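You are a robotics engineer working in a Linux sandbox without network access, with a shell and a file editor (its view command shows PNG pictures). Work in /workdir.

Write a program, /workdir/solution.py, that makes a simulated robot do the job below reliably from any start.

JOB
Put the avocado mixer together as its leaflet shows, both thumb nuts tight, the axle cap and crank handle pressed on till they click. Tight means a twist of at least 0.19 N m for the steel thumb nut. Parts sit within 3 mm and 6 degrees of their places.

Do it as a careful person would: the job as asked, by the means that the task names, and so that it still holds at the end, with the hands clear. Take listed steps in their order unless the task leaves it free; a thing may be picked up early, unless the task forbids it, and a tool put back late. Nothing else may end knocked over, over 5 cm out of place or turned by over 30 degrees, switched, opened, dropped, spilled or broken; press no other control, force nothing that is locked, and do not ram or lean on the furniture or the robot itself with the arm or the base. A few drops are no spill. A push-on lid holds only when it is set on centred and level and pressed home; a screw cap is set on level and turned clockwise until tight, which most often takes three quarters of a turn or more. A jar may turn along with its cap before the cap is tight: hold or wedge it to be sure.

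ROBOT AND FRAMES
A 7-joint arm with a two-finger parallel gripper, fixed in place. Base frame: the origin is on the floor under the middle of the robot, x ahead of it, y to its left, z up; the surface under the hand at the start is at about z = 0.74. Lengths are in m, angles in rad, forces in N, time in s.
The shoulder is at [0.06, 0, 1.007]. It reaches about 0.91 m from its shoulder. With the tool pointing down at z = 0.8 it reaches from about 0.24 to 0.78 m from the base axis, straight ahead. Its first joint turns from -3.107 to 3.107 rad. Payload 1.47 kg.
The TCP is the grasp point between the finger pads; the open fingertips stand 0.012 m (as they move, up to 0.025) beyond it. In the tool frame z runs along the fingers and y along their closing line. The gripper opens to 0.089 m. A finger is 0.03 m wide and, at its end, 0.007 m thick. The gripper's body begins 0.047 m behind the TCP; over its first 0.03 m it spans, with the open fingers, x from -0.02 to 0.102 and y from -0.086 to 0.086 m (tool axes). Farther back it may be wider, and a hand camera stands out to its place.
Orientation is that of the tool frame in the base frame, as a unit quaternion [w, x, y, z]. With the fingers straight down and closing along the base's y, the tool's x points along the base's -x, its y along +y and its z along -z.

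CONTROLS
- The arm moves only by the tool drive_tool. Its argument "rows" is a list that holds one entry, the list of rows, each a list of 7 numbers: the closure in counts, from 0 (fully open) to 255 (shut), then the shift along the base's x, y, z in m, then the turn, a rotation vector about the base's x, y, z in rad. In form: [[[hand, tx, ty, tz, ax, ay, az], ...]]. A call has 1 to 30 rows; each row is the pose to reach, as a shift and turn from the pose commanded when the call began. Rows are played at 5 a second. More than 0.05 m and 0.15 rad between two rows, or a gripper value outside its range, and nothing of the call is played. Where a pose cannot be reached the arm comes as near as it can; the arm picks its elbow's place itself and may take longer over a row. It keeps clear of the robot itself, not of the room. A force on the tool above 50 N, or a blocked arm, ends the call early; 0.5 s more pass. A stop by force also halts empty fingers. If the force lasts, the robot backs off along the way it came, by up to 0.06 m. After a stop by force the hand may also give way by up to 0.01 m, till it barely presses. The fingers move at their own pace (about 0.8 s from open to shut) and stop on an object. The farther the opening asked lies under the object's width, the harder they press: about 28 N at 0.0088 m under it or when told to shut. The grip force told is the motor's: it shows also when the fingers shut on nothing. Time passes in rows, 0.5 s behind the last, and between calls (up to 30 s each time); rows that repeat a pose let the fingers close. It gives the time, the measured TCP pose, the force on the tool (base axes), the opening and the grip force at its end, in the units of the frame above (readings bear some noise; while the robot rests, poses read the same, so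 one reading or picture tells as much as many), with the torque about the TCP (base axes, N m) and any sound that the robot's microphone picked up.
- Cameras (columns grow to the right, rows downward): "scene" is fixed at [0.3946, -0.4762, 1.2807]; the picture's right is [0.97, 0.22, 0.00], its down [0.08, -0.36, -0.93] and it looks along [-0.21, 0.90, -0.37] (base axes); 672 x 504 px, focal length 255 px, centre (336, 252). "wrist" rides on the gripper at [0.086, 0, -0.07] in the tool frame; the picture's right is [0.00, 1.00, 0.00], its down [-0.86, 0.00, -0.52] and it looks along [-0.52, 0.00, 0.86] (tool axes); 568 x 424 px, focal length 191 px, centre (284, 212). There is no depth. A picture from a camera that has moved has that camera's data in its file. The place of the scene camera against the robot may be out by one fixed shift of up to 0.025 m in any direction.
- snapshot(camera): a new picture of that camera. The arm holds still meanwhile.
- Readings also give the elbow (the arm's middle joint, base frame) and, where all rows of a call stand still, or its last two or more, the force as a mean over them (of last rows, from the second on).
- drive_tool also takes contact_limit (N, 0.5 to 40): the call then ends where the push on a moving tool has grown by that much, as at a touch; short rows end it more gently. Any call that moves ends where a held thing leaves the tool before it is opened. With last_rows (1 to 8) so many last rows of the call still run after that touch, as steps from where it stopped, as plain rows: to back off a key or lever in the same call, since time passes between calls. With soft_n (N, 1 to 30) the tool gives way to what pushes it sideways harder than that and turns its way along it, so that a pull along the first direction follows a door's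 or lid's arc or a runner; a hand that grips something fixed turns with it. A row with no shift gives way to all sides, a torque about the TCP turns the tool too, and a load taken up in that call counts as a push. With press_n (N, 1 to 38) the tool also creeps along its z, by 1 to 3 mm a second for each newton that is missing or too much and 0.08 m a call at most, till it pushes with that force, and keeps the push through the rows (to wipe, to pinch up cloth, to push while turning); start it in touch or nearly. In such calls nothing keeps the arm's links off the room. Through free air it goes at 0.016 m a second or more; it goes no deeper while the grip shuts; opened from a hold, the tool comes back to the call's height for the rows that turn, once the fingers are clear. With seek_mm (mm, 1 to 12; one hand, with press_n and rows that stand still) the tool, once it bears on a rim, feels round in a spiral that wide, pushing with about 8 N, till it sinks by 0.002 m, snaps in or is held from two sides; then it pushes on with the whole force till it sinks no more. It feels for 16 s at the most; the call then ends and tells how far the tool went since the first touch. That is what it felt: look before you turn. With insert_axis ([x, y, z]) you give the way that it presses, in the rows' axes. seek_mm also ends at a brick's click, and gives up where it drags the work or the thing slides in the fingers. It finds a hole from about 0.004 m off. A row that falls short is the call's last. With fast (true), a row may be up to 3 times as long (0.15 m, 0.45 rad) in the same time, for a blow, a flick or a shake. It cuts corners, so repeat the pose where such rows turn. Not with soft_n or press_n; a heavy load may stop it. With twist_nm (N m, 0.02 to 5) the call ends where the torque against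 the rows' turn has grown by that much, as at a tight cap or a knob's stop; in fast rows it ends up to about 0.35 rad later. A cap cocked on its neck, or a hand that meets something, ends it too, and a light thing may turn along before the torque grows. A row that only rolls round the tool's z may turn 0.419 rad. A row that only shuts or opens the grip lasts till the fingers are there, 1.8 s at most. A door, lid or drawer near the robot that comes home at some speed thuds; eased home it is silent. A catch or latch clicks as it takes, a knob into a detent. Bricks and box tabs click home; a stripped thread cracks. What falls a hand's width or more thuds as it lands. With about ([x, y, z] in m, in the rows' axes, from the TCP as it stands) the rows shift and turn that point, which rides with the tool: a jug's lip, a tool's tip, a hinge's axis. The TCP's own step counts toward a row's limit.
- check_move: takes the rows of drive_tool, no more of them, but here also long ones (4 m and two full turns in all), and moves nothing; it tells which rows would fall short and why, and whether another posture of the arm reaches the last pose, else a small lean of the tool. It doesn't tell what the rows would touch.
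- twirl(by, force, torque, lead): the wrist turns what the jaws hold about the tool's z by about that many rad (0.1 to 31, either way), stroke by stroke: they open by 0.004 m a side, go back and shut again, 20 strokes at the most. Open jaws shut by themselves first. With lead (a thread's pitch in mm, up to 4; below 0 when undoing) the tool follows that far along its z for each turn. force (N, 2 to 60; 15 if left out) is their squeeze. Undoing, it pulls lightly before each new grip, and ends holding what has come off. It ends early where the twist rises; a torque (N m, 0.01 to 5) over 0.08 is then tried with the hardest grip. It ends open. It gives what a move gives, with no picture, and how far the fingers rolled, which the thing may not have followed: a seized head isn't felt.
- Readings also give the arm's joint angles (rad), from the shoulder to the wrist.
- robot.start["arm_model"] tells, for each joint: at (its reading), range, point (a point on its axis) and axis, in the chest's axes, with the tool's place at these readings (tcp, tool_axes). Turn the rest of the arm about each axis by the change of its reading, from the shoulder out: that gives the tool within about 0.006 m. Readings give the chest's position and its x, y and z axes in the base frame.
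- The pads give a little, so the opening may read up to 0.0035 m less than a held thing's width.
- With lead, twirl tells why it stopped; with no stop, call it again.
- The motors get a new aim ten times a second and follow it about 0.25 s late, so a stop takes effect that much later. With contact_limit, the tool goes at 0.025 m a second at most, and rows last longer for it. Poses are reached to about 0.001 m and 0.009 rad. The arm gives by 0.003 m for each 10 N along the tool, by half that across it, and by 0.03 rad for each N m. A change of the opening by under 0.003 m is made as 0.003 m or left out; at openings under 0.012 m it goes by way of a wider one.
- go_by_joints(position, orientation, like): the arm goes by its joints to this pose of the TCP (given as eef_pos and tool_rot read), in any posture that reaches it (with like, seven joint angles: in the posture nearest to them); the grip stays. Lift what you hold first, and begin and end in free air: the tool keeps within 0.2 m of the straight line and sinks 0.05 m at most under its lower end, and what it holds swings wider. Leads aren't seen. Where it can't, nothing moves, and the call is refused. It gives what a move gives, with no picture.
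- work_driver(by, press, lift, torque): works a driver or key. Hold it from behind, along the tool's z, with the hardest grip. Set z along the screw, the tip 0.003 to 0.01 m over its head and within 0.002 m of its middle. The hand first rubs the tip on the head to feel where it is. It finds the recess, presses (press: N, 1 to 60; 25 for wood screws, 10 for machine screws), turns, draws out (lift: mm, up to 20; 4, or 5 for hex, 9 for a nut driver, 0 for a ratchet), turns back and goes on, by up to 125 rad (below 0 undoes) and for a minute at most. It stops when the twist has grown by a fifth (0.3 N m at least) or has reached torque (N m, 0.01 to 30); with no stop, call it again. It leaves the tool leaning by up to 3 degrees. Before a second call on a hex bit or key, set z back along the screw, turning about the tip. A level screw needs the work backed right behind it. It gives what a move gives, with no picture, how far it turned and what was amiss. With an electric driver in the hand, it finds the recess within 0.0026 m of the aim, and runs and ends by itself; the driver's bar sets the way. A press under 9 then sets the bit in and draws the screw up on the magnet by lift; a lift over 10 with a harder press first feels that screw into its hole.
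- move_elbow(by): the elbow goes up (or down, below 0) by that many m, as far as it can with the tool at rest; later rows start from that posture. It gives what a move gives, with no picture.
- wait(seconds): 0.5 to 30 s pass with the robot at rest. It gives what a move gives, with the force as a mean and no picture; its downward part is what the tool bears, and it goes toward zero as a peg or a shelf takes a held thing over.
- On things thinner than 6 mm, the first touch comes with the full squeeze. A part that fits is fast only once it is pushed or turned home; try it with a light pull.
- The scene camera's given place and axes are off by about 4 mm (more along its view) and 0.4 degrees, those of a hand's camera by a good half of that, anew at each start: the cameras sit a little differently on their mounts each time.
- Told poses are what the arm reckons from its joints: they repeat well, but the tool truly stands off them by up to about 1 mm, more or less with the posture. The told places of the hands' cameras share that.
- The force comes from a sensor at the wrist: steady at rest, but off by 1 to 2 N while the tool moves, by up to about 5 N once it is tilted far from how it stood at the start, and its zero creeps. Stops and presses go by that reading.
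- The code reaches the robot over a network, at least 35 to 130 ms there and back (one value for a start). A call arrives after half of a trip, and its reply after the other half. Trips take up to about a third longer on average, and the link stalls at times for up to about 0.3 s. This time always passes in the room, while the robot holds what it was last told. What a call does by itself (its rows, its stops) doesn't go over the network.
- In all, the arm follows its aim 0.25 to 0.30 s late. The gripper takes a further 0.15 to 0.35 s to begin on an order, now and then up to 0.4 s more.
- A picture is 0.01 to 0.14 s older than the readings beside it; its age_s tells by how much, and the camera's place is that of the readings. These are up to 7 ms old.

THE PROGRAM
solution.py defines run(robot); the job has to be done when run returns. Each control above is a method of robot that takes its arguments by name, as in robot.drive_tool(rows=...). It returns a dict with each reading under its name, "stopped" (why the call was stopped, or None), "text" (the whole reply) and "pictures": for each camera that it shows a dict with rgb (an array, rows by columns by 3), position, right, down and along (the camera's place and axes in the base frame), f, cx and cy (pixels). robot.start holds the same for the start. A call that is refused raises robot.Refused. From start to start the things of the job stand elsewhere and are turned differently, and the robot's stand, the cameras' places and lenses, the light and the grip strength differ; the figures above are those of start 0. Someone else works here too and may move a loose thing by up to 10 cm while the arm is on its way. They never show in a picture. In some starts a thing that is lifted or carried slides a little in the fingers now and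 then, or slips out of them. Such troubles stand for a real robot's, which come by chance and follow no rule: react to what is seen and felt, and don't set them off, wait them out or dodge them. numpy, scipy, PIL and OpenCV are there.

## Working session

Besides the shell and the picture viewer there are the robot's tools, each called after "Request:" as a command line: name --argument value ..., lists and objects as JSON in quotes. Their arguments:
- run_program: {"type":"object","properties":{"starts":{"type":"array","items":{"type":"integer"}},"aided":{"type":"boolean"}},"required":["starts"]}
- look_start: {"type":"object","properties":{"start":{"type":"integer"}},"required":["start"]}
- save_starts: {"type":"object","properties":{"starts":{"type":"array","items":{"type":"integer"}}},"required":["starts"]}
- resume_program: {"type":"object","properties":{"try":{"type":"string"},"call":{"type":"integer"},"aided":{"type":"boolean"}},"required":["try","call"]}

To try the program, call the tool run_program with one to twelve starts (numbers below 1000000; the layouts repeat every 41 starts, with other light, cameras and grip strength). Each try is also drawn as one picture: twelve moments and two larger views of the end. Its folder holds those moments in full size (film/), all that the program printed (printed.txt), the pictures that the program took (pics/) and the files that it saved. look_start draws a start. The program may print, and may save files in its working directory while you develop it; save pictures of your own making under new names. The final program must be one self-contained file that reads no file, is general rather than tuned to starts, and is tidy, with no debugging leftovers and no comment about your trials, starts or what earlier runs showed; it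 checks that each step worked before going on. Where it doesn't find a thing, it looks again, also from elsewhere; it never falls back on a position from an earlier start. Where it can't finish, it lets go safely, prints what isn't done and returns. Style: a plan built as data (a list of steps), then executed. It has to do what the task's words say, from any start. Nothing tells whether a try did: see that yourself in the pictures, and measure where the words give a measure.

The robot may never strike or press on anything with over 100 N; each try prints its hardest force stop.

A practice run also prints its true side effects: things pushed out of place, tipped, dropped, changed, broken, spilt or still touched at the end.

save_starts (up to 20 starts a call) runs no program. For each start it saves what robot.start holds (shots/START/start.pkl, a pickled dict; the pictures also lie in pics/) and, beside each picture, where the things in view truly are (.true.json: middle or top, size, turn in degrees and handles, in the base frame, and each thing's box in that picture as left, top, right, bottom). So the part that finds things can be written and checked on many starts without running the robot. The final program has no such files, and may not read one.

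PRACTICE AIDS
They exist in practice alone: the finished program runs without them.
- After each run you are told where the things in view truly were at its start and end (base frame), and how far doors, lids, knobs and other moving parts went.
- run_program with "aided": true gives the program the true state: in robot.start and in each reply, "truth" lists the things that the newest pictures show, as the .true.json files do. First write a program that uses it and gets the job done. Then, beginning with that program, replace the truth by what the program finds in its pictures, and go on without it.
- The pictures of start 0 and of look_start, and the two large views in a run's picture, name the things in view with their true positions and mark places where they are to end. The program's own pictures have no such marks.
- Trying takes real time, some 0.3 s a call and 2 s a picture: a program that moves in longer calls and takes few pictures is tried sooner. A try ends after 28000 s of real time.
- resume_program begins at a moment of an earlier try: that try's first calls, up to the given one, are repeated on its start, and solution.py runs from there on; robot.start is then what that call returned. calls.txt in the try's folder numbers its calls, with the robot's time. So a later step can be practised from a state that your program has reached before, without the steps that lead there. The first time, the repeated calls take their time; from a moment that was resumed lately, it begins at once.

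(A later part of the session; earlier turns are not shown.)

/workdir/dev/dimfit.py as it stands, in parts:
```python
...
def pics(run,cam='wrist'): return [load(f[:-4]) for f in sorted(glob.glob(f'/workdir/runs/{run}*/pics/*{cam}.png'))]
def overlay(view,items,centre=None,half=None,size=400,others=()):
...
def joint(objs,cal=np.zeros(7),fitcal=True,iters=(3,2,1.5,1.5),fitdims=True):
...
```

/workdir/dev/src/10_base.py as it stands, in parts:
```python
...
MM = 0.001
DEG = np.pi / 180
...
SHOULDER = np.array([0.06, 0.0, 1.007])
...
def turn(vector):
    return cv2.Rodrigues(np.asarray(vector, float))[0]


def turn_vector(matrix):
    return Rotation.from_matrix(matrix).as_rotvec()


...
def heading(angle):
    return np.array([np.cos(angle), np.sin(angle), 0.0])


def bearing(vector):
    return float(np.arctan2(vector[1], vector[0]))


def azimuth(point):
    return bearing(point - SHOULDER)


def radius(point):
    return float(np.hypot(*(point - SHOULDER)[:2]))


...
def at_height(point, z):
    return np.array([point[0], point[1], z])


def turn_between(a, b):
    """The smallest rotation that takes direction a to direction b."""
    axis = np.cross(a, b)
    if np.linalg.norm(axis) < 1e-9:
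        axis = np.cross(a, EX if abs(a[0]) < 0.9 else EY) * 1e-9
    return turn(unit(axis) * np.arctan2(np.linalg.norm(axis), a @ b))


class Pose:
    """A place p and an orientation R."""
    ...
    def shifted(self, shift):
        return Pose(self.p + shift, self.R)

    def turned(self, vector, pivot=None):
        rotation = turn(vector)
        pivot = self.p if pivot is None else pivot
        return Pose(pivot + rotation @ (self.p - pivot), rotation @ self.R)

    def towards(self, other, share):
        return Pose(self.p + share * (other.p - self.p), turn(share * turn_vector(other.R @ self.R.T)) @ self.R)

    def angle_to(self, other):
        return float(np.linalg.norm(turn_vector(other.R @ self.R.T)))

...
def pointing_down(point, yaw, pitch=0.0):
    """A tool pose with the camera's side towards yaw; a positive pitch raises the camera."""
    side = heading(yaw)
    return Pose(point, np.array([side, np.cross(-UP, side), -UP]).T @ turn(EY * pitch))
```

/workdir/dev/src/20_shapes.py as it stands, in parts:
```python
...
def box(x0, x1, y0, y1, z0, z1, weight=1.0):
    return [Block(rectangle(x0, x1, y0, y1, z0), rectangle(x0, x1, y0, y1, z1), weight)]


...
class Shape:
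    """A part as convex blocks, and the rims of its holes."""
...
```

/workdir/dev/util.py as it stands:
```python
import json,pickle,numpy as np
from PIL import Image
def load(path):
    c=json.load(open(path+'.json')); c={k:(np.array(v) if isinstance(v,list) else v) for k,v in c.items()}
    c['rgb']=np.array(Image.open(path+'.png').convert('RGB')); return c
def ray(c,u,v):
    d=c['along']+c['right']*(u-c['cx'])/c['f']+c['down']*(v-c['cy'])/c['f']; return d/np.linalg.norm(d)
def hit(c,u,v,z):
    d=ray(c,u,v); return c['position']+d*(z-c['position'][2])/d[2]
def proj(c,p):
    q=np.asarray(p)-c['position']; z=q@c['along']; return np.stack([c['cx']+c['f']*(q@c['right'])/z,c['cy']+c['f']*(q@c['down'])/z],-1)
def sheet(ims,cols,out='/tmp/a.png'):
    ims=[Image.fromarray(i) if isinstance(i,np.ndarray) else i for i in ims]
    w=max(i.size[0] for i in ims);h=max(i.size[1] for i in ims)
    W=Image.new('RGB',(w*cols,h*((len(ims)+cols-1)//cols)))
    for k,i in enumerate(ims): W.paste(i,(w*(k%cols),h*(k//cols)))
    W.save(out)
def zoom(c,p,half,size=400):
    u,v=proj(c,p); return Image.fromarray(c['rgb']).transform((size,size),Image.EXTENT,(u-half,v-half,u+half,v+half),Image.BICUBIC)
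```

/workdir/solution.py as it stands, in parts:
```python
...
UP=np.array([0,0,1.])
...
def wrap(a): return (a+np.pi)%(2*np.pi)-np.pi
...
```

View /tmp/a.png

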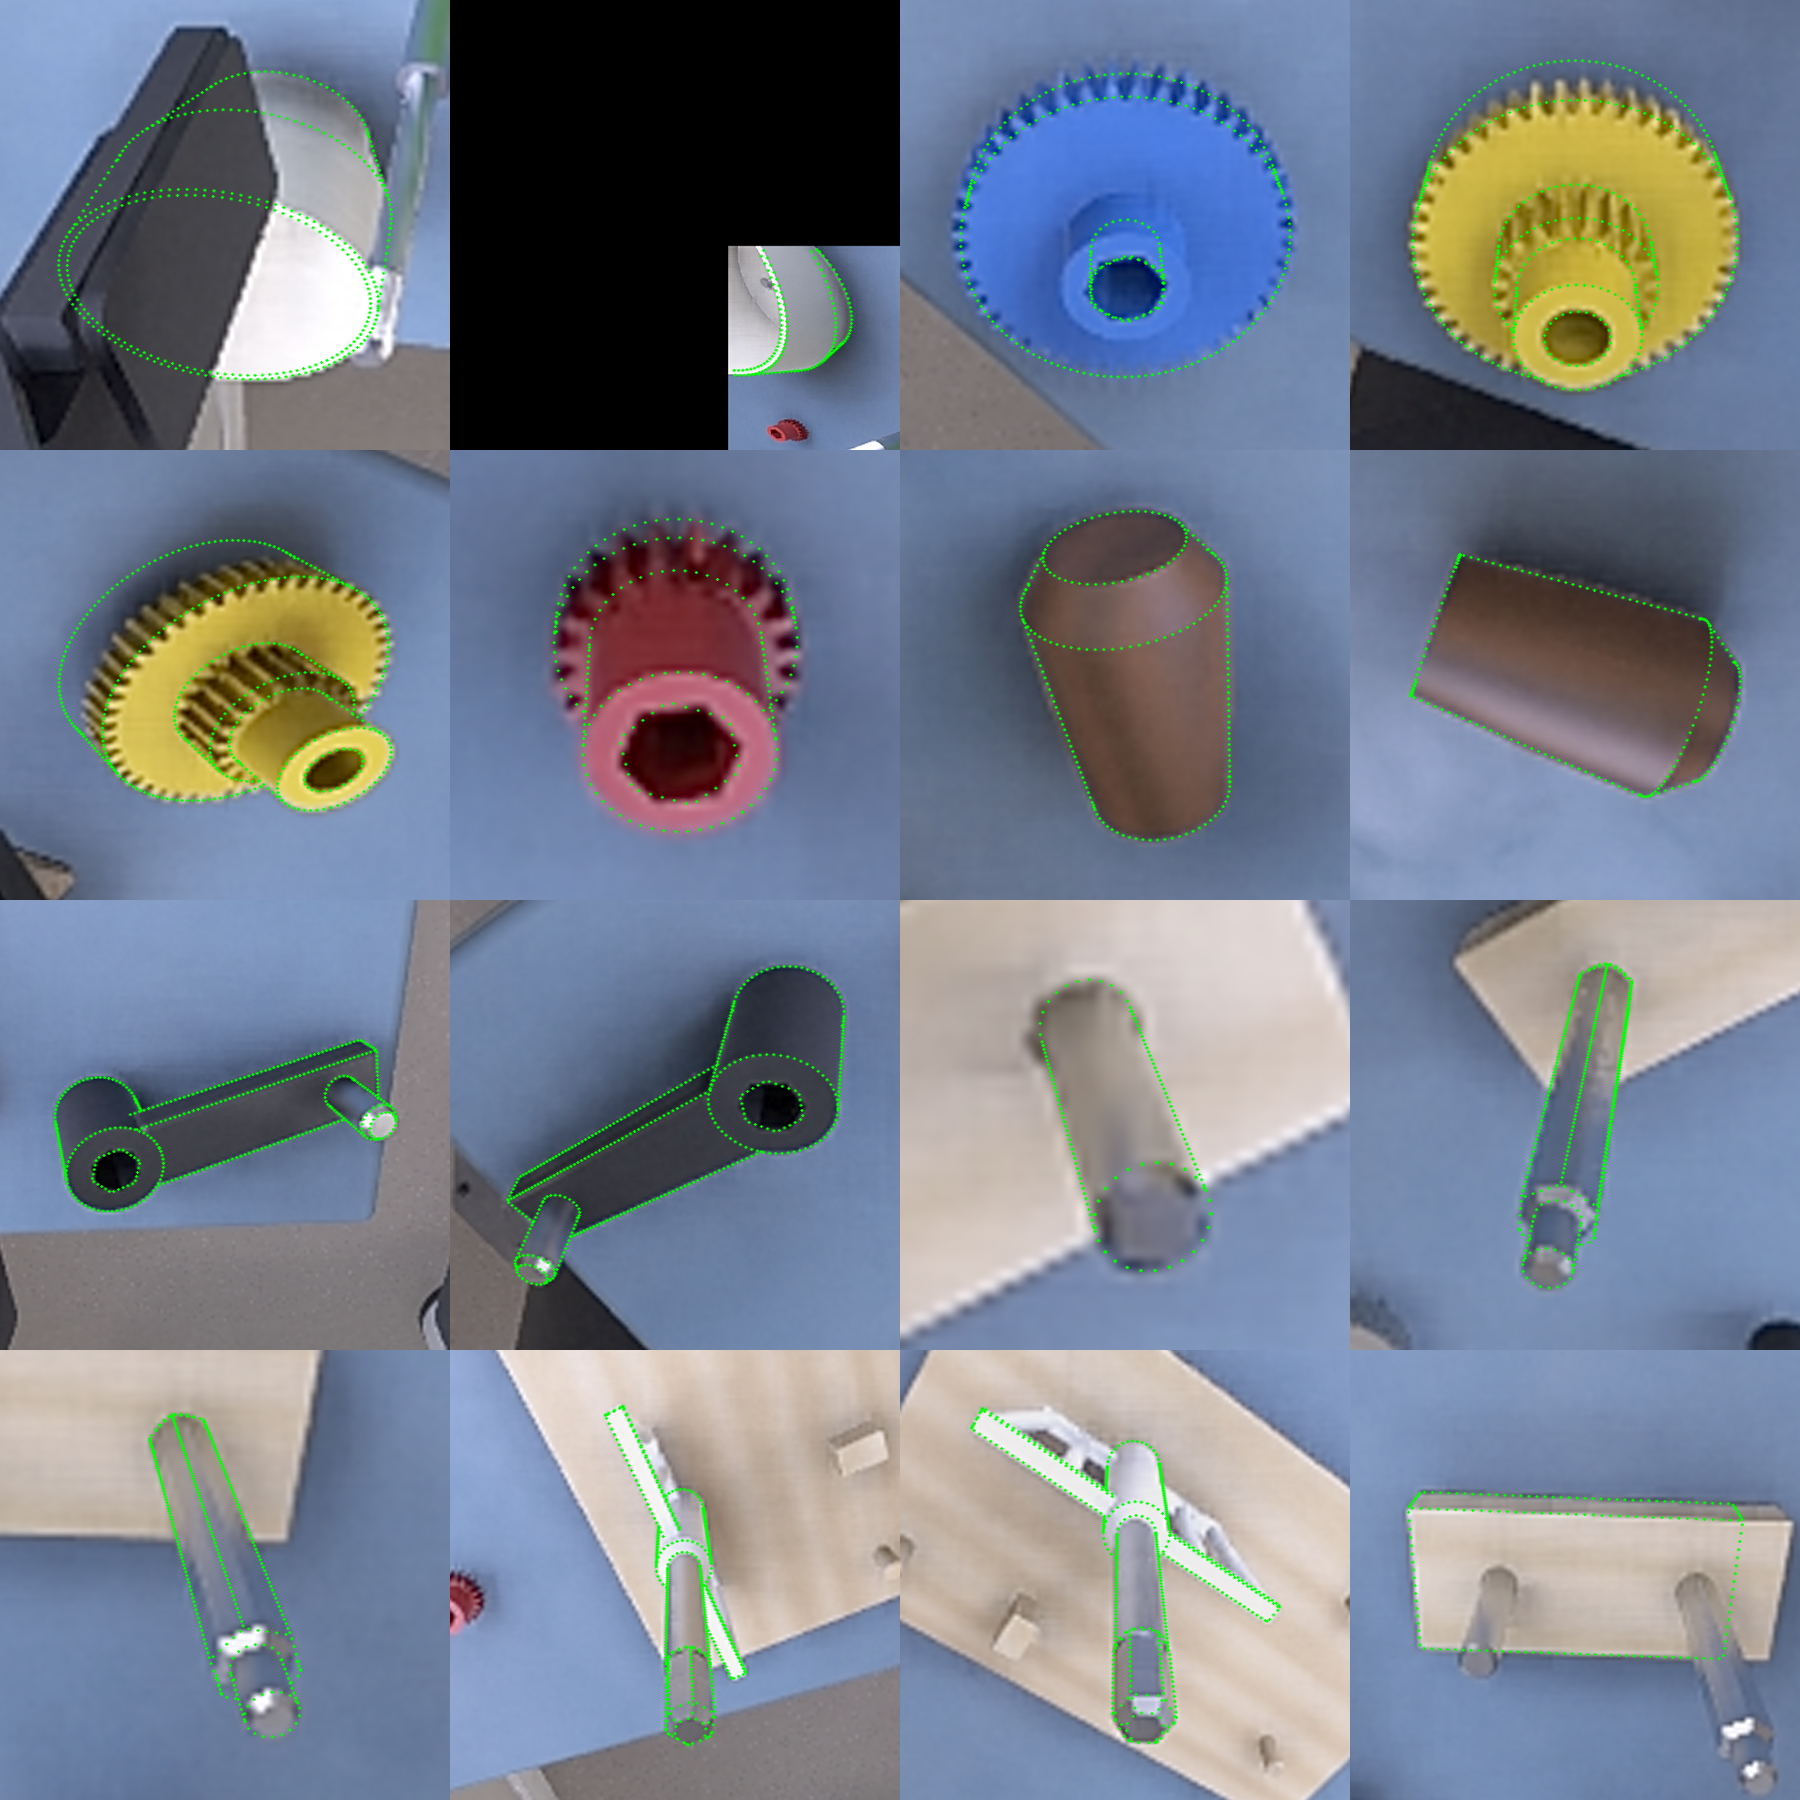

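```bash
cd /workdir
cd dev; cat > build.py <<'E'
import glob,sys,os
os.chdir('/workdir/dev')
src=''.join(open(f).read() for f in sorted(glob.glob('src/*.py')))
extra=''.join('\n\n'+open(f).read() for f in sys.argv[1:])
open('../solution.py','w').write(src.rstrip()+'\n'+extra)
compile(src+extra,'solution.py','exec')
E
cat > src/40_arm.py <<'E'
# ---------------------------------------------------------------- the arm

class Trouble(Exception):
    """Something did not go as planned; the step may be tried again."""


FULL_OPENING = 88.8 * MM
ARM_REACH = 0.640
WRIST_RANGE = 2.7


def fingertip(opening):
    """How far the fingertips stand beyond the TCP."""
    return np.sqrt(0.054 ** 2 - (opening / 2 - 0.009) ** 2) - 0.0286


def hand_shape(opening):
    """The fingers and the gripper's body in the tool frame."""
    half, tip = opening / 2 / MM, fingertip(opening) / MM
    blocks = box(-28, 28, -53, 53, -155, -47)
    for side in (1, -1):
        for thickness, z0, z1 in ((7, tip - 15, tip), (15, tip - 50, tip - 15), (46, tip - 85, tip - 42)):
            blocks += box(-15.5, 15.5, *sorted((side * half, side * (half + thickness))), z0, z1)
    return Shape(blocks, spacing=6)


def lean_of(tool):
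    """The rotation that leans a tool from straight down, and its yaw before that."""
    lean = turn_between(-UP, tool.axis)
    return lean, bearing(lean.T @ tool.R[:, 0])


def wrist_turn(tool):
    return wrap(lean_of(tool)[1] - azimuth(tool.p))


def wrist_centre(tool):
    return tool.p - 0.247 * tool.axis - 0.076 * lean_of(tool)[0] @ heading(azimuth(tool.p))


def reachable(tool):
    return 0.17 < np.linalg.norm(wrist_centre(tool) - SHOULDER) < ARM_REACH and abs(wrist_turn(tool)) < WRIST_RANGE


class Arm:
    """Drives the tool to absolute poses and keeps track of the pose last commanded."""

    def __init__(self, robot):
        self.robot = robot
        self.closure = 0
        self.read(robot.start)
        self.aim = self.here

    def read(self, reply):
        w, x, y, z = reply["tool_rot"]
        self.reply = reply
        self.here = Pose(reply["eef_pos"], Rotation.from_quat([x, y, z, w]).as_matrix())
        self.opening = reply["gripper_width"]
        self.force = np.array(reply.get("mean force", reply["wrist_force"]))
        return reply

    def play(self, poses, **options):
        """Plays poses as rows. Returns whether all of them were reached."""
        for first in range(0, len(poses), 30):
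            chunk, start = poses[first:first + 30], self.aim
            rows = [[self.closure, *map(float, pose.p - start.p), *map(float, turn_vector(pose.R @ start.R.T))]
                    for pose in chunk]
            reply = self.read(self.robot.drive_tool(rows=[rows], **options))
            if reply["stopped"] or "short by" in reply["text"]:
                self.aim = self.stopped_at([start, *chunk]) if "row's line" in str(reply["stopped"]) else self.here
                return False
            self.aim = chunk[-1]
            if "press_n" in options or "soft_n" in options:
                self.aim = self.here
        return True

    def stopped_at(self, path):
        nearest = []
        for a, b in zip(path, path[1:]):
            way = np.r_[b.p - a.p, 0.05 * turn_vector(b.R @ a.R.T)]
            gone = np.r_[self.here.p - a.p, 0.05 * turn_vector(self.here.R @ a.R.T)]
            share = np.clip(gone @ way / max(way @ way, 1e-12), 0, 1)
            nearest.append((np.linalg.norm(gone - share * way), a.towards(b, share)))
        return min(nearest, key=lambda entry: entry[0])[1]

    def line(self, goal, step=0.045, swing=0.14, start=None):
        start = start or self.aim
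        count = int(max(1, np.ceil(np.linalg.norm(goal.p - start.p) / step), np.ceil(start.angle_to(goal) / swing)))
        return [start.towards(goal, (i + 1) / count) for i in range(count)]

    def arc(self, start, goal):
        """Poses round the shoulder that keep the last joint within its range."""
        def polar(tool):
            return np.r_[azimuth(tool.p), radius(tool.p), tool.p[2], wrist_turn(tool),
                         turn_vector(lean_of(tool)[0]) @ turn(UP * azimuth(tool.p))]

        a, b = polar(start), polar(goal)
        change = np.abs(b - a)
        count = int(max(1, np.ceil(np.linalg.norm(change[:3] * (max(a[1], b[1]), 1, 1)) / 0.046),
                        np.ceil((change[0] + change[3] + 1.5 * np.linalg.norm(change[4:])) / 0.14)))
        poses = []
        for az, r, z, roll, *lean in np.linspace(a, b, count + 1)[1:]:
            level = pointing_down(at_height(SHOULDER + r * heading(az), z), az + roll)
            poses.append(level.turned(turn(UP * az) @ lean))
        return poses

    def move(self, goal, step=0.045):
        """A move through free air."""
        self.follow(self.line(goal, step))

    def follow(self, poses):
        if not self.play(poses) and (self.reply["stopped"] or np.linalg.norm(self.here.p - poses[-1].p) > 4 * MM
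                                     or self.here.angle_to(poses[-1]) > 0.05):
            raise Trouble(f"the arm did not get there ({self.reply['stopped'] or 'out of reach'})")
        slack = np.linalg.norm(self.here.p - self.aim.p) > 2 * MM or self.here.angle_to(self.aim) > 0.015
        self.aim = self.aim.towards(self.here, 0.7 if slack else 0.12)

    def travel(self, goal, height):
        """Up to a safe height, round to the goal and down to it."""
        height = max(height, min(self.aim.p[2], goal.p[2]))
        start, end = (self.overhead(pose, height) for pose in (self.aim, goal))
        poses = self.rise(self.aim, start) + self.arc(start, end)
        self.follow(poses + self.rise(goal, end)[-2::-1] + [goal])

    def rise(self, low, high):
        if high.p[2] - low.p[2] < 1e-4:
            return []
        knee = low.shifted(UP * (high.p[2] - low.p[2]) * (1 if np.allclose(low.p[:2], high.p[:2]) else 0.4))
        while not reachable(knee) and knee.p[2] > low.p[2] + 0.01:
            knee = knee.shifted(-0.01 * UP)
        return self.line(knee, start=low) + self.line(high, start=knee)

    @staticmethod
    def overhead(tool, height):
        """The pose at that height over the tool's, drawn in as far as the reach asks."""
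        pose = Pose(at_height(tool.p, max(height, tool.p[2])), tool.R)
        while np.linalg.norm(wrist_centre(pose) - SHOULDER) > ARM_REACH and pose.p[2] > tool.p[2] and radius(pose.p) > 0.4:
            pose = pose.shifted(-0.005 * heading(azimuth(pose.p)))
        return pose

    def touch(self, goal, force, step=0.005):
        """Goes towards the goal until the push grows by that force. Returns whether it got there."""
        return self.play(self.line(goal, step, swing=0.05), contact_limit=force)

    def set_opening(self, opening):
        self.closure = int(np.clip(round((89.5 * MM - opening) / (0.353 * MM)), 0, 255))
        self.play([self.aim])

    def rest(self, seconds=0.5):
        self.read(self.robot.wait(seconds=seconds))
        return self.force

    def raise_elbow(self):
        if abs(self.reply["joint angles"][2]) > 0.5:
            try:
                self.read(self.robot.move_elbow(by=0.2))
            except self.robot.Refused:
                pass


E
cat > t_survey.py <<'E'
def run(robot):
    arm=Arm(robot); import pickle
    arm.move(arm.aim.shifted(UP*max(0,1.04-arm.aim.p[2])))
    arm.raise_elbow()
    T={}
    for az,r,roll in [(-12,.45,90),(20,.45,90),(52,.45,90),(84,.45,90),(104,.62,-90),(72,.62,-90),(40,.62,-90),(8,.62,-90)]:
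        g=pointing_down(at_height(SHOULDER+r*heading(az*DEG),1.04),(az+roll)*DEG)
        arm.travel(g,1.04); arm.raise_elbow()
        o=robot.snapshot(camera='wrist')
        for t in o['truth']: T[(t['name'],tuple(t['centre']))]=t
        print(arm.reply['joint angles'],((arm.here.p-g.p)*1000).round(1),arm.reply['time_s'])
    pickle.dump(list(T.values()),open('truth.pkl','wb'))
    print(len(T))
E
python3 build.py t_survey.py
```

```text
(no output)
```

Request:
run_program --starts '[1,2,3,4,5,8,11,16]' --aided true

```text
start 1: the program ran to its end; ended at 26 s after 17 calls; force stops 0; side effects: none; picture: runs/009_start1/film.png
truly, at the start (base frame, m): mixer stand middle [0.644, 0.439, 0.831], turned -97.0 degrees; mixer bowl middle [0.461, 0.562, 0.778], turned 47.0 degrees; splash guard middle [0.754, 0.16, 0.751], turned -43.0 degrees; mashing paddle middle [0.291, 0.442, 0.82], turned -45.0 degrees; gear deck middle [0.538, 0.249, 0.756], turned -36.0 degrees; top plate middle [0.454, 0.2, 0.758], turned -56.0 degrees; short axle middle [0.608, 0.077, 0.772], turned -48.0 degrees; crank axle middle [0.64, 0.042, 0.791], turned -48.0 degrees; brass bushing middle [0.594, 0.024, 0.749], turned 138.0 degrees; small gear middle [0.208, 0.338, 0.75], turned -107.0 degrees; double gear middle [0.298, 0.546, 0.758], turned 64.0 degrees; drive gear middle [0.15, 0.466, 0.758], turned -179.0 degrees; spacer sleeve middle [0.652, -0.02, 0.759], turned -43.0 degrees; spacer sleeve middle [0.6, -0.053, 0.759], turned -142.0 degrees; crank arm middle [0.254, 0.263, 0.755], turned -60.0 degrees; steel thumb nut middle [0.374, 0.152, 0.747], turned -92.0 degrees
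truly, at the end (base frame, m): mixer stand middle [0.644, 0.439, 0.831], turned -97.0 degrees; mixer bowl middle [0.461, 0.562, 0.778], turned 47.0 degrees; splash guard middle [0.754, 0.16, 0.751], turned -43.0 degrees; mashing paddle middle [0.291, 0.442, 0.82], turned -45.0 degrees; gear deck middle [0.538, 0.249, 0.756], turned -36.0 degrees; top plate middle [0.454, 0.2, 0.758], turned -56.0 degrees; short axle middle [0.608, 0.077, 0.772], turned -48.0 degrees; crank axle middle [0.64, 0.042, 0.791], turned -48.0 degrees; brass bushing middle [0.594, 0.024, 0.749], turned 138.0 degrees; small gear middle [0.208, 0.338, 0.75], turned -107.0 degrees; double gear middle [0.298, 0.546, 0.758], turned 64.0 degrees; drive gear middle [0.15, 0.466, 0.758], turned -179.0 degrees; spacer sleeve middle [0.652, -0.02, 0.759], turned -43.0 degrees; spacer sleeve middle [0.6, -0.053, 0.759], turned -142.0 degrees; crank arm middle [0.254, 0.263, 0.755], turned -60.0 degrees; steel thumb nut middle [0.374, 0.152, 0.747], turned -92.0 degrees
[0.206, -0.106, -0.396, 1.939, -0.04, 1.302, -1.541] [ 0.1 -0.   0.3] 4.3
[0.457, -0.098, -0.101, 1.939, -0.012, 1.302, -1.559] [-0.3  0.1 -0.1] 6.7
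[0.71, -0.099, 0.187, 1.939, 0.023, 1.3, -1.592] [ 0.1  0.3 -0.1] 9.2
[0.963, -0.112, 0.476, 1.941, 0.051, 1.302, -1.609] [-0.   0.1 -0.1] 11.5
[1.606, 0.578, 0.346, 1.065, -0.183, 1.532, 1.663] [-0.2  0.  -0.4] 17.6
[1.161, 0.555, 0.152, 1.075, -0.079, 1.518, 1.613] [ 0.6 -0.3  0.2] 20.4
[0.724, 0.553, -0.042, 1.072, 0.023, 1.52, 1.557] [ 0.6 -0.2  0. ] 23.2
[0.284, 0.557, -0.236, 1.08, 0.126, 1.517, 1.51] [-0.2 -0.2  0.2] 26.0
17

start 2: the program ran to its end; ended at 27 s after 18 calls; force stops 0; side effects: none; picture: runs/009_start2/film.png
truly, at the start (base frame, m): mixer stand middle [0.46, 0.435, 0.831], turned -46.0 degrees; mixer bowl middle [0.518, 0.66, 0.778], turned 71.0 degrees; splash guard middle [0.633, 0.279, 0.751], turned -45.0 degrees; mashing paddle middle [0.184, 0.548, 0.82], turned -45.0 degrees; gear deck middle [0.406, 0.329, 0.761], turned -41.0 degrees; top plate middle [0.357, 0.273, 0.758], turned -41.0 degrees; short axle middle [0.527, 0.221, 0.772], turned -26.0 degrees; crank axle middle [0.57, 0.2, 0.791], turned -26.0 degrees; brass bushing middle [0.708, 0.08, 0.749], turned -151.0 degrees; small gear middle [0.217, 0.69, 0.75], turned 158.0 degrees; double gear middle [0.131, 0.421, 0.758], turned -111.0 degrees; drive gear middle [0.287, 0.418, 0.757], turned 84.0 degrees; spacer sleeve middle [0.607, 0.04, 0.759], turned -81.0 degrees; spacer sleeve middle [0.742, 0.177, 0.759], turned -132.0 degrees; crank arm middle [0.049, 0.574, 0.749], turned -174.0 degrees; steel thumb nut middle [0.359, 0.178, 0.747], turned -60.0 degrees
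truly, at the end (base frame, m): mixer stand middle [0.46, 0.435, 0.831], turned -46.0 degrees; mixer bowl middle [0.518, 0.66, 0.778], turned 71.0 degrees; splash guard middle [0.633, 0.279, 0.751], turned -45.0 degrees; mashing paddle middle [0.184, 0.548, 0.82], turned -45.0 degrees; gear deck middle [0.406, 0.329, 0.761], turned -41.0 degrees; top plate middle [0.357, 0.273, 0.758], turned -41.0 degrees; short axle middle [0.527, 0.221, 0.772], turned -26.0 degrees; crank axle middle [0.57, 0.2, 0.791], turned -26.0 degrees; brass bushing middle [0.708, 0.08, 0.749], turned -151.0 degrees; small gear middle [0.217, 0.69, 0.75], turned 158.0 degrees; double gear middle [0.131, 0.421, 0.758], turned -111.0 degrees; drive gear middle [0.287, 0.418, 0.757], turned 84.0 degrees; spacer sleeve middle [0.607, 0.04, 0.759], turned -81.0 degrees; spacer sleeve middle [0.742, 0.177, 0.759], turned -132.0 degrees; crank arm middle [0.049, 0.574, 0.749], turned -174.0 degrees; steel thumb nut middle [0.359, 0.178, 0.747], turned -60.0 degrees
[0.471, -0.12, -0.642, 1.936, -0.079, 1.307, -1.504] [ 0.3 -0.4  0. ] 5.2
[0.702, -0.101, -0.333, 1.936, -0.037, 1.304, -1.539] [0.3 0.6 0.2] 7.4
[0.941, -0.099, -0.03, 1.943, -0.007, 1.299, -1.564] [-0.1  0.2 -0.1] 9.7
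[1.178, -0.103, 0.274, 1.941, 0.028, 1.302, -1.592] [-0.5 -0.3 -0.4] 11.9
[1.656, 0.56, 0.258, 1.079, -0.136, 1.52, 1.639] [ 0.2 -0.3 -0.4] 17.9
[1.211, 0.552, 0.072, 1.079, -0.038, 1.513, 1.592] [ 0.7  0.2 -0.5] 20.6
[0.799, 0.559, -0.166, 1.072, 0.086, 1.522, 1.525] [ 0.5 -0.2 -0.3] 24.0
[0.349, 0.571, -0.342, 1.073, 0.183, 1.527, 1.478] [-0.2  0.4  0.4] 26.7
16

start 3: the program ran to its end; ended at 27 s after 19 calls; force stops 0; side effects: none; picture: runs/009_start3/film.png
truly, at the start (base frame, m): mixer stand middle [0.403, 0.417, 0.831], turned -45.0 degrees; mixer bowl middle [0.339, 0.667, 0.778], turned 130.0 degrees; splash guard middle [0.571, 0.295, 0.751], turned 53.0 degrees; mashing paddle middle [0.185, 0.598, 0.82], turned -42.0 degrees; gear deck middle [0.335, 0.323, 0.761], turned -50.0 degrees; top plate middle [0.279, 0.275, 0.758], turned -50.0 degrees; short axle middle [0.483, 0.222, 0.772], turned -61.0 degrees; crank axle middle [0.506, 0.18, 0.791], turned -61.0 degrees; brass bushing middle [0.569, 0.152, 0.749], turned -126.0 degrees; small gear middle [0.51, 0.464, 0.75], turned -83.0 degrees; double gear middle [0.17, 0.472, 0.762], turned 133.0 degrees; drive gear middle [0.227, 0.184, 0.758], turned -6.0 degrees; spacer sleeve middle [0.515, 0.107, 0.759], turned 171.0 degrees; spacer sleeve middle [0.398, 0.139, 0.759], turned 139.0 degrees; crank arm middle [0.107, 0.433, 0.755], turned -26.0 degrees; steel thumb nut middle [0.456, 0.126, 0.747], turned -152.0 degrees
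truly, at the end (base frame, m): mixer stand middle [0.403, 0.417, 0.831], turned -45.0 degrees; mixer bowl middle [0.339, 0.667, 0.778], turned 130.0 degrees; splash guard middle [0.571, 0.295, 0.751], turned 53.0 degrees; mashing paddle middle [0.185, 0.598, 0.82], turned -42.0 degrees; gear deck middle [0.335, 0.323, 0.761], turned -50.0 degrees; top plate middle [0.279, 0.275, 0.758], turned -50.0 degrees; short axle middle [0.483, 0.222, 0.772], turned -61.0 degrees; crank axle middle [0.506, 0.18, 0.791], turned -61.0 degrees; brass bushing middle [0.569, 0.152, 0.749], turned -126.0 degrees; small gear middle [0.51, 0.464, 0.75], turned -83.0 degrees; double gear middle [0.17, 0.472, 0.762], turned 133.0 degrees; drive gear middle [0.227, 0.184, 0.758], turned -6.0 degrees; spacer sleeve middle [0.515, 0.107, 0.759], turned 171.0 degrees; spacer sleeve middle [0.398, 0.139, 0.759], turned 139.0 degrees; crank arm middle [0.107, 0.433, 0.755], turned -26.0 degrees; steel thumb nut middle [0.456, 0.126, 0.747], turned -152.0 degrees
[-0.005, -0.099, -0.195, 1.939, -0.019, 1.304, -1.559] [-0.1  0.1  0. ] 4.2
[0.262, -0.101, 0.086, 1.943, 0.005, 1.299, -1.573] [-0.6  0.2 -0.3] 6.5
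[0.525, -0.105, 0.361, 1.939, 0.038, 1.302, -1.604] [-0.   0.1 -0.2] 8.6
[0.792, -0.127, 0.635, 1.941, 0.077, 1.302, -1.632] [-0.1 -0.2  0.2] 11.6
[1.761, 0.553, 0.086, 1.075, -0.042, 1.518, 1.593] [-0.1 -0.1  0.4] 18.7
[1.306, 0.552, -0.08, 1.077, 0.042, 1.515, 1.548] [ 0.1 -0.1  0.5] 21.4
[0.855, 0.565, -0.255, 1.07, 0.133, 1.524, 1.506] [ 0.3  0.5 -0.5] 23.9
[0.422, 0.586, -0.471, 1.075, 0.257, 1.534, 1.44] [-0.3 -0.3  0.3] 26.5
16

start 4: the program ran to its end; ended at 27 s after 19 calls; force stops 0; side effects: none; picture: runs/009_start4/film.png
truly, at the start (base frame, m): mixer stand middle [0.596, 0.408, 0.831], turned -129.0 degrees; mixer bowl middle [0.519, 0.596, 0.778], turned -86.0 degrees; splash guard middle [0.797, 0.124, 0.751], turned 159.0 degrees; mashing paddle middle [0.266, 0.458, 0.82], turned -50.0 degrees; gear deck middle [0.462, 0.061, 0.746], turned 139.0 degrees; top plate middle [0.429, 0.221, 0.758], turned -43.0 degrees; crank axle middle [0.671, 0.18, 0.791], turned -55.0 degrees; brass bushing middle [0.37, 0.18, 0.749], turned 166.0 degrees; small gear middle [0.187, 0.416, 0.76], turned 31.0 degrees; double gear middle [0.367, 0.383, 0.768], turned -131.0 degrees; drive gear middle [0.3, 0.322, 0.768], turned 27.0 degrees; spacer sleeve middle [0.734, -0.014, 0.759], turned 124.0 degrees; spacer sleeve middle [0.606, 0.094, 0.759], turned 63.0 degrees; crank arm middle [0.14, 0.38, 0.755], turned 126.0 degrees; steel thumb nut middle [0.733, 0.258, 0.747], turned -167.0 degrees; steel thumb nut middle [0.594, 0.044, 0.747], turned -117.0 degrees
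truly, at the end (base frame, m): mixer stand middle [0.596, 0.408, 0.831], turned -129.0 degrees; mixer bowl middle [0.519, 0.596, 0.778], turned -86.0 degrees; splash guard middle [0.797, 0.124, 0.751], turned 159.0 degrees; mashing paddle middle [0.266, 0.458, 0.82], turned -50.0 degrees; gear deck middle [0.462, 0.061, 0.746], turned 139.0 degrees; top plate middle [0.429, 0.221, 0.758], turned -43.0 degrees; short axle middle [0.643, 0.22, 0.772], turned -55.0 degrees; crank axle middle [0.671, 0.18, 0.791], turned -55.0 degrees; brass bushing middle [0.37, 0.18, 0.749], turned 166.0 degrees; small gear middle [0.187, 0.416, 0.76], turned 31.0 degrees; double gear middle [0.367, 0.383, 0.768], turned -131.0 degrees; drive gear middle [0.3, 0.322, 0.768], turned 27.0 degrees; spacer sleeve middle [0.734, -0.014, 0.759], turned 124.0 degrees; spacer sleeve middle [0.606, 0.094, 0.759], turned 63.0 degrees; crank arm middle [0.14, 0.38, 0.755], turned 126.0 degrees; steel thumb nut middle [0.733, 0.258, 0.747], turned -167.0 degrees
[0.475, -0.126, -0.646, 1.939, -0.075, 1.304, -1.511] [-0.2 -0.1 -0.1] 6.7
[0.703, -0.105, -0.335, 1.939, -0.038, 1.302, -1.534] [-0.4  0.1  0. ] 8.8
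[0.942, -0.101, -0.031, 1.943, -0.005, 1.299, -1.567] [-0.4  0.1  0. ] 10.9
[1.182, -0.103, 0.272, 1.941, 0.026, 1.302, -1.593] [-0.9 -0.2  0.1] 13.0
[1.731, 0.555, 0.138, 1.075, -0.075, 1.518, 1.611] [-0.2  0.1  0.3] 18.9
[1.278, 0.546, -0.035, 1.086, 0.019, 1.508, 1.56] [0.7 0.  0.5] 21.4
[0.862, 0.559, -0.265, 1.082, 0.14, 1.517, 1.496] [-0.1 -0.5  0. ] 23.9
[0.4, 0.583, -0.429, 1.072, 0.229, 1.531, 1.457] [ 0.4 -0.4  0. ] 26.6
17

start 5: the program ran to its end; ended at 36 s after 22 calls; force stops 0; side effects: none; picture: runs/009_start5/film.png
truly, at the start (base frame, m): mixer stand middle [0.504, 0.396, 0.831], turned -127.0 degrees; mixer bowl middle [0.486, 0.624, 0.778], turned -147.0 degrees; splash guard middle [0.579, 0.246, 0.751], turned 39.0 degrees; mashing paddle middle [0.22, 0.442, 0.82], turned -45.0 degrees; gear deck middle [0.413, 0.231, 0.761], turned -50.0 degrees; top plate middle [0.356, 0.183, 0.758], turned -50.0 degrees; short axle middle [0.582, 0.084, 0.772], turned -24.0 degrees; crank axle middle [0.626, 0.064, 0.791], turned -24.0 degrees; brass bushing middle [0.324, 0.114, 0.749], turned 69.0 degrees; small gear middle [0.119, 0.489, 0.75], turned 92.0 degrees; double gear middle [0.127, 0.326, 0.758], turned -118.0 degrees; drive gear middle [0.068, 0.391, 0.758], turned 10.0 degrees; spacer sleeve middle [0.816, 0.133, 0.759], turned 176.0 degrees; spacer sleeve middle [0.458, 0.058, 0.759], turned 102.0 degrees; crank arm middle [0.208, 0.274, 0.749], turned 34.0 degrees; steel thumb nut middle [0.607, -0.044, 0.747], turned -173.0 degrees
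truly, at the end (base frame, m): mixer stand middle [0.504, 0.396, 0.831], turned -127.0 degrees; mixer bowl middle [0.486, 0.624, 0.778], turned -147.0 degrees; splash guard middle [0.579, 0.246, 0.751], turned 39.0 degrees; mashing paddle middle [0.22, 0.442, 0.82], turned -45.0 degrees; gear deck middle [0.413, 0.231, 0.761], turned -50.0 degrees; top plate middle [0.356, 0.183, 0.758], turned -50.0 degrees; short axle middle [0.582, 0.084, 0.772], turned -24.0 degrees; crank axle middle [0.626, 0.064, 0.791], turned -24.0 degrees; brass bushing middle [0.324, 0.114, 0.749], turned 69.0 degrees; small gear middle [0.119, 0.489, 0.75], turned 92.0 degrees; double gear middle [0.127, 0.326, 0.758], turned -118.0 degrees; drive gear middle [0.068, 0.391, 0.758], turned 10.0 degrees; spacer sleeve middle [0.816, 0.133, 0.759], turned 176.0 degrees; spacer sleeve middle [0.458, 0.058, 0.759], turned 102.0 degrees; crank arm middle [0.208, 0.274, 0.749], turned 34.0 degrees; steel thumb nut middle [0.607, -0.044, 0.747], turned -173.0 degrees
[-0.19, -0.101, -0.016, 1.941, -0.007, 1.3, -1.564] [-0.4 -0.1  0.4] 10.9
[0.089, -0.101, 0.248, 1.939, 0.026, 1.304, -1.592] [-0.5  0.4  0.3] 13.2
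[0.365, -0.115, 0.515, 1.941, 0.056, 1.3, -1.614] [ 0.3 -0.4  0. ] 16.6
[0.641, -0.148, 0.77, 1.946, 0.108, 1.3, -1.658] [-0.  -0.4  0. ] 19.9
[1.58, 0.571, 0.384, 1.082, -0.202, 1.522, 1.67] [ 0.2 -0.4 -0.2] 27.1
[1.162, 0.553, 0.154, 1.08, -0.08, 1.513, 1.613] [-0.8  0.6 -0.1] 30.5
[0.724, 0.55, -0.042, 1.08, 0.023, 1.513, 1.559] [-0.   0.2  0. ] 33.1
[0.286, 0.56, -0.236, 1.079, 0.122, 1.52, 1.508] [-0.6  0.2 -0.6] 35.8
17

start 8: the program ran to its end; ended at 27 s after 19 calls; force stops 0; side effects: none; picture: runs/009_start8/film.png
truly, at the start (base frame, m): mixer stand middle [0.516, 0.315, 0.831], turned -47.0 degrees; mixer bowl middle [0.543, 0.578, 0.778], turned -29.0 degrees; splash guard middle [0.65, 0.163, 0.751], turned -49.0 degrees; mashing paddle middle [0.22, 0.442, 0.82], turned -45.0 degrees; gear deck middle [0.317, 0.141, 0.746], turned -47.0 degrees; top plate middle [0.374, 0.193, 0.758], turned -42.0 degrees; short axle middle [0.551, 0.078, 0.772], turned -17.0 degrees; crank axle middle [0.597, 0.064, 0.791], turned -17.0 degrees; brass bushing middle [0.708, 0.068, 0.749], turned -73.0 degrees; small gear middle [0.192, 0.27, 0.75], turned 68.0 degrees; double gear middle [0.352, 0.615, 0.758], turned -53.0 degrees; drive gear middle [0.289, 0.486, 0.758], turned -25.0 degrees; spacer sleeve middle [0.527, 0.022, 0.759], turned 103.0 degrees; spacer sleeve middle [0.745, -0.005, 0.759], turned 58.0 degrees; crank arm middle [0.132, 0.354, 0.749], turned 153.0 degrees; steel thumb nut middle [0.582, -0.092, 0.747], turned -97.0 degrees
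truly, at the end (base frame, m): mixer stand middle [0.516, 0.315, 0.831], turned -47.0 degrees; mixer bowl middle [0.543, 0.578, 0.778], turned -29.0 degrees; splash guard middle [0.65, 0.163, 0.751], turned -49.0 degrees; mashing paddle middle [0.22, 0.442, 0.82], turned -45.0 degrees; gear deck middle [0.317, 0.141, 0.746], turned -47.0 degrees; top plate middle [0.374, 0.193, 0.758], turned -42.0 degrees; short axle middle [0.551, 0.078, 0.772], turned -17.0 degrees; crank axle middle [0.597, 0.064, 0.791], turned -17.0 degrees; brass bushing middle [0.708, 0.068, 0.749], turned -73.0 degrees; small gear middle [0.192, 0.27, 0.75], turned 68.0 degrees; double gear middle [0.352, 0.615, 0.758], turned -53.0 degrees; drive gear middle [0.289, 0.486, 0.758], turned -25.0 degrees; spacer sleeve middle [0.527, 0.022, 0.759], turned 103.0 degrees; spacer sleeve middle [0.745, -0.005, 0.759], turned 58.0 degrees; crank arm middle [0.132, 0.354, 0.749], turned 153.0 degrees; steel thumb nut middle [0.582, -0.092, 0.747], turned -97.0 degrees
[0.536, -0.133, -0.698, 1.941, -0.091, 1.304, -1.496] [0.1 0.2 0.1] 6.7
[0.759, -0.11, -0.387, 1.944, -0.044, 1.3, -1.536] [-0.8  0.1 -0.2] 8.8
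[0.995, -0.098, -0.084, 1.939, -0.005, 1.302, -1.566] [-0.4  0.3 -0.4] 11.1
[1.23, -0.101, 0.225, 1.939, 0.023, 1.304, -1.587] [-0.2 -0.3 -0.2] 13.2
[1.677, 0.555, 0.22, 1.082, -0.113, 1.515, 1.63] [ 0.1  0.  -0.1] 19.2
[1.265, 0.552, -0.014, 1.077, 0.007, 1.515, 1.562] [0.7 0.1 0.1] 21.8
[0.819, 0.559, -0.195, 1.075, 0.101, 1.52, 1.52] [-0.2 -0.2 -0.2] 24.5
[0.361, 0.574, -0.368, 1.073, 0.199, 1.527, 1.471] [ 0.2 -0.6  0.7] 27.0
16

start 11: the program ran to its end; ended at 25 s after 17 calls; force stops 0; side effects: none; picture: runs/009_start11/film.png
truly, at the start (base frame, m): mixer stand middle [0.582, 0.463, 0.831], turned -162.0 degrees; mixer bowl middle [0.384, 0.615, 0.778], turned 128.0 degrees; splash guard middle [0.739, 0.204, 0.751], turned 51.0 degrees; mashing paddle middle [0.255, 0.477, 0.82], turned -45.0 degrees; gear deck middle [0.445, 0.272, 0.761], turned -44.0 degrees; top plate middle [0.394, 0.219, 0.758], turned -44.0 degrees; short axle middle [0.593, 0.118, 0.772], turned -37.0 degrees; crank axle middle [0.632, 0.09, 0.791], turned -37.0 degrees; brass bushing middle [0.707, -0.036, 0.749], turned 7.0 degrees; small gear middle [0.279, 0.534, 0.749], turned 130.0 degrees; double gear middle [0.165, 0.378, 0.758], turned 175.0 degrees; drive gear middle [0.226, 0.315, 0.758], turned -24.0 degrees; spacer sleeve middle [0.475, 0.026, 0.759], turned -4.0 degrees; spacer sleeve middle [0.42, 0.082, 0.759], turned 170.0 degrees; crank arm middle [0.364, 0.456, 0.759], turned 9.0 degrees; steel thumb nut middle [0.872, 0.147, 0.747], turned -146.0 degrees
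truly, at the end (base frame, m): mixer stand middle [0.582, 0.463, 0.831], turned -162.0 degrees; mixer bowl middle [0.384, 0.615, 0.778], turned 128.0 degrees; splash guard middle [0.739, 0.204, 0.751], turned 51.0 degrees; mashing paddle middle [0.255, 0.477, 0.82], turned -45.0 degrees; gear deck middle [0.445, 0.272, 0.761], turned -44.0 degrees; top plate middle [0.394, 0.219, 0.758], turned -44.0 degrees; short axle middle [0.593, 0.118, 0.772], turned -37.0 degrees; crank axle middle [0.632, 0.09, 0.791], turned -37.0 degrees; brass bushing middle [0.707, -0.036, 0.749], turned 7.0 degrees; double gear middle [0.165, 0.378, 0.758], turned 175.0 degrees; drive gear middle [0.226, 0.315, 0.758], turned -24.0 degrees; spacer sleeve middle [0.475, 0.026, 0.759], turned -4.0 degrees; spacer sleeve middle [0.42, 0.082, 0.759], turned 170.0 degrees; crank arm middle [0.364, 0.456, 0.759], turned 9.0 degrees; steel thumb nut middle [0.872, 0.147, 0.747], turned -146.0 degrees; steel thumb nut middle [0.57, 0.049, 0.747], turned -173.0 degrees
[0.243, -0.108, -0.426, 1.939, -0.049, 1.304, -1.529] [-0.3 -0.1  0. ] 4.3
[0.489, -0.099, -0.131, 1.941, -0.016, 1.302, -1.553] [-0.4  0.8 -0.6] 6.4
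[0.742, -0.101, 0.161, 1.941, 0.014, 1.3, -1.585] [-0.3  0.2  0.4] 8.7
[0.993, -0.108, 0.452, 1.937, 0.045, 1.304, -1.604] [-0.7  0.3 -0.2] 10.8
[1.628, 0.567, 0.305, 1.075, -0.164, 1.524, 1.653] [-0.4  0.1  0.1] 16.7
[1.185, 0.553, 0.117, 1.075, -0.063, 1.517, 1.597] [ 0.4 -0.1  0.2] 19.4
[0.745, 0.552, -0.077, 1.075, 0.037, 1.518, 1.548] [ 0.3 -0.8  0.1] 22.2
[0.302, 0.564, -0.264, 1.073, 0.141, 1.522, 1.497] [ 0.5  0.3 -0.5] 24.9
17

start 16: the program ran to its end; ended at 25 s after 17 calls; force stops 0; side effects: none; picture: runs/009_start16/film.png
truly, at the start (base frame, m): mixer stand middle [0.064, 0.594, 0.831], turned 78.0 degrees; mixer bowl middle [-0.113, 0.739, 0.778], turned -108.0 degrees; splash guard middle [0.241, 0.527, 0.751], turned 8.0 degrees; mashing paddle middle [-0.207, 0.418, 0.82], turned 0.0 degrees; gear deck middle [0.08, 0.412, 0.761], turned -3.0 degrees; top plate middle [0.075, 0.338, 0.758], turned -3.0 degrees; short axle middle [0.248, 0.376, 0.772], turned -2.0 degrees; crank axle middle [0.296, 0.374, 0.791], turned -2.0 degrees; brass bushing middle [0.427, 0.325, 0.749], turned -78.0 degrees; double gear middle [-0.197, 0.28, 0.758], turned 63.0 degrees; drive gear middle [-0.183, 0.608, 0.758], turned 161.0 degrees; spacer sleeve middle [0.422, 0.547, 0.759], turned -38.0 degrees; spacer sleeve middle [0.424, 0.269, 0.759], turned -152.0 degrees; crank arm middle [-0.074, 0.524, 0.755], turned -72.0 degrees; steel thumb nut middle [0.234, 0.322, 0.747], turned 148.0 degrees; steel thumb nut middle [0.404, 0.385, 0.747], turned 145.0 degrees
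truly, at the end (base frame, m): mixer stand middle [0.064, 0.594, 0.831], turned 78.0 degrees; mixer bowl middle [-0.113, 0.739, 0.778], turned -108.0 degrees; splash guard middle [0.241, 0.527, 0.751], turned 8.0 degrees; mashing paddle middle [-0.207, 0.418, 0.82], turned 0.0 degrees; gear deck middle [0.08, 0.412, 0.761], turned -3.0 degrees; top plate middle [0.075, 0.338, 0.758], turned -3.0 degrees; short axle middle [0.248, 0.376, 0.772], turned -2.0 degrees; crank axle middle [0.296, 0.374, 0.791], turned -2.0 degrees; brass bushing middle [0.427, 0.325, 0.749], turned -78.0 degrees; small gear middle [-0.046, 0.408, 0.749], turned -99.0 degrees; double gear middle [-0.197, 0.28, 0.758], turned 63.0 degrees; drive gear middle [-0.183, 0.608, 0.758], turned 161.0 degrees; spacer sleeve middle [0.422, 0.547, 0.759], turned -38.0 degrees; spacer sleeve middle [0.424, 0.269, 0.759], turned -152.0 degrees; crank arm middle [-0.074, 0.524, 0.755], turned -72.0 degrees; steel thumb nut middle [0.234, 0.322, 0.747], turned 148.0 degrees
[0.229, -0.108, -0.417, 1.937, -0.04, 1.306, -1.536] [-0.4 -0.1  0.3] 4.3
[0.478, -0.098, -0.12, 1.937, -0.016, 1.302, -1.557] [-0.2  0.8 -0.3] 6.4
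[0.731, -0.099, 0.171, 1.939, 0.014, 1.304, -1.583] [-0.4  0.1 -0.1] 8.6
[0.983, -0.11, 0.459, 1.939, 0.049, 1.302, -1.611] [-0.8  0.1  0.3] 10.7
[1.614, 0.576, 0.335, 1.063, -0.182, 1.534, 1.662] [-0.3  0.2  0.3] 16.7
[1.166, 0.553, 0.143, 1.077, -0.075, 1.515, 1.609] [0.9 0.2 0.1] 19.4
[0.733, 0.55, -0.052, 1.079, 0.024, 1.515, 1.56] [-0.5  0.3  0.2] 22.8
[0.288, 0.564, -0.243, 1.07, 0.129, 1.525, 1.508] [-0.1 -0.1  0.4] 25.3
18
```

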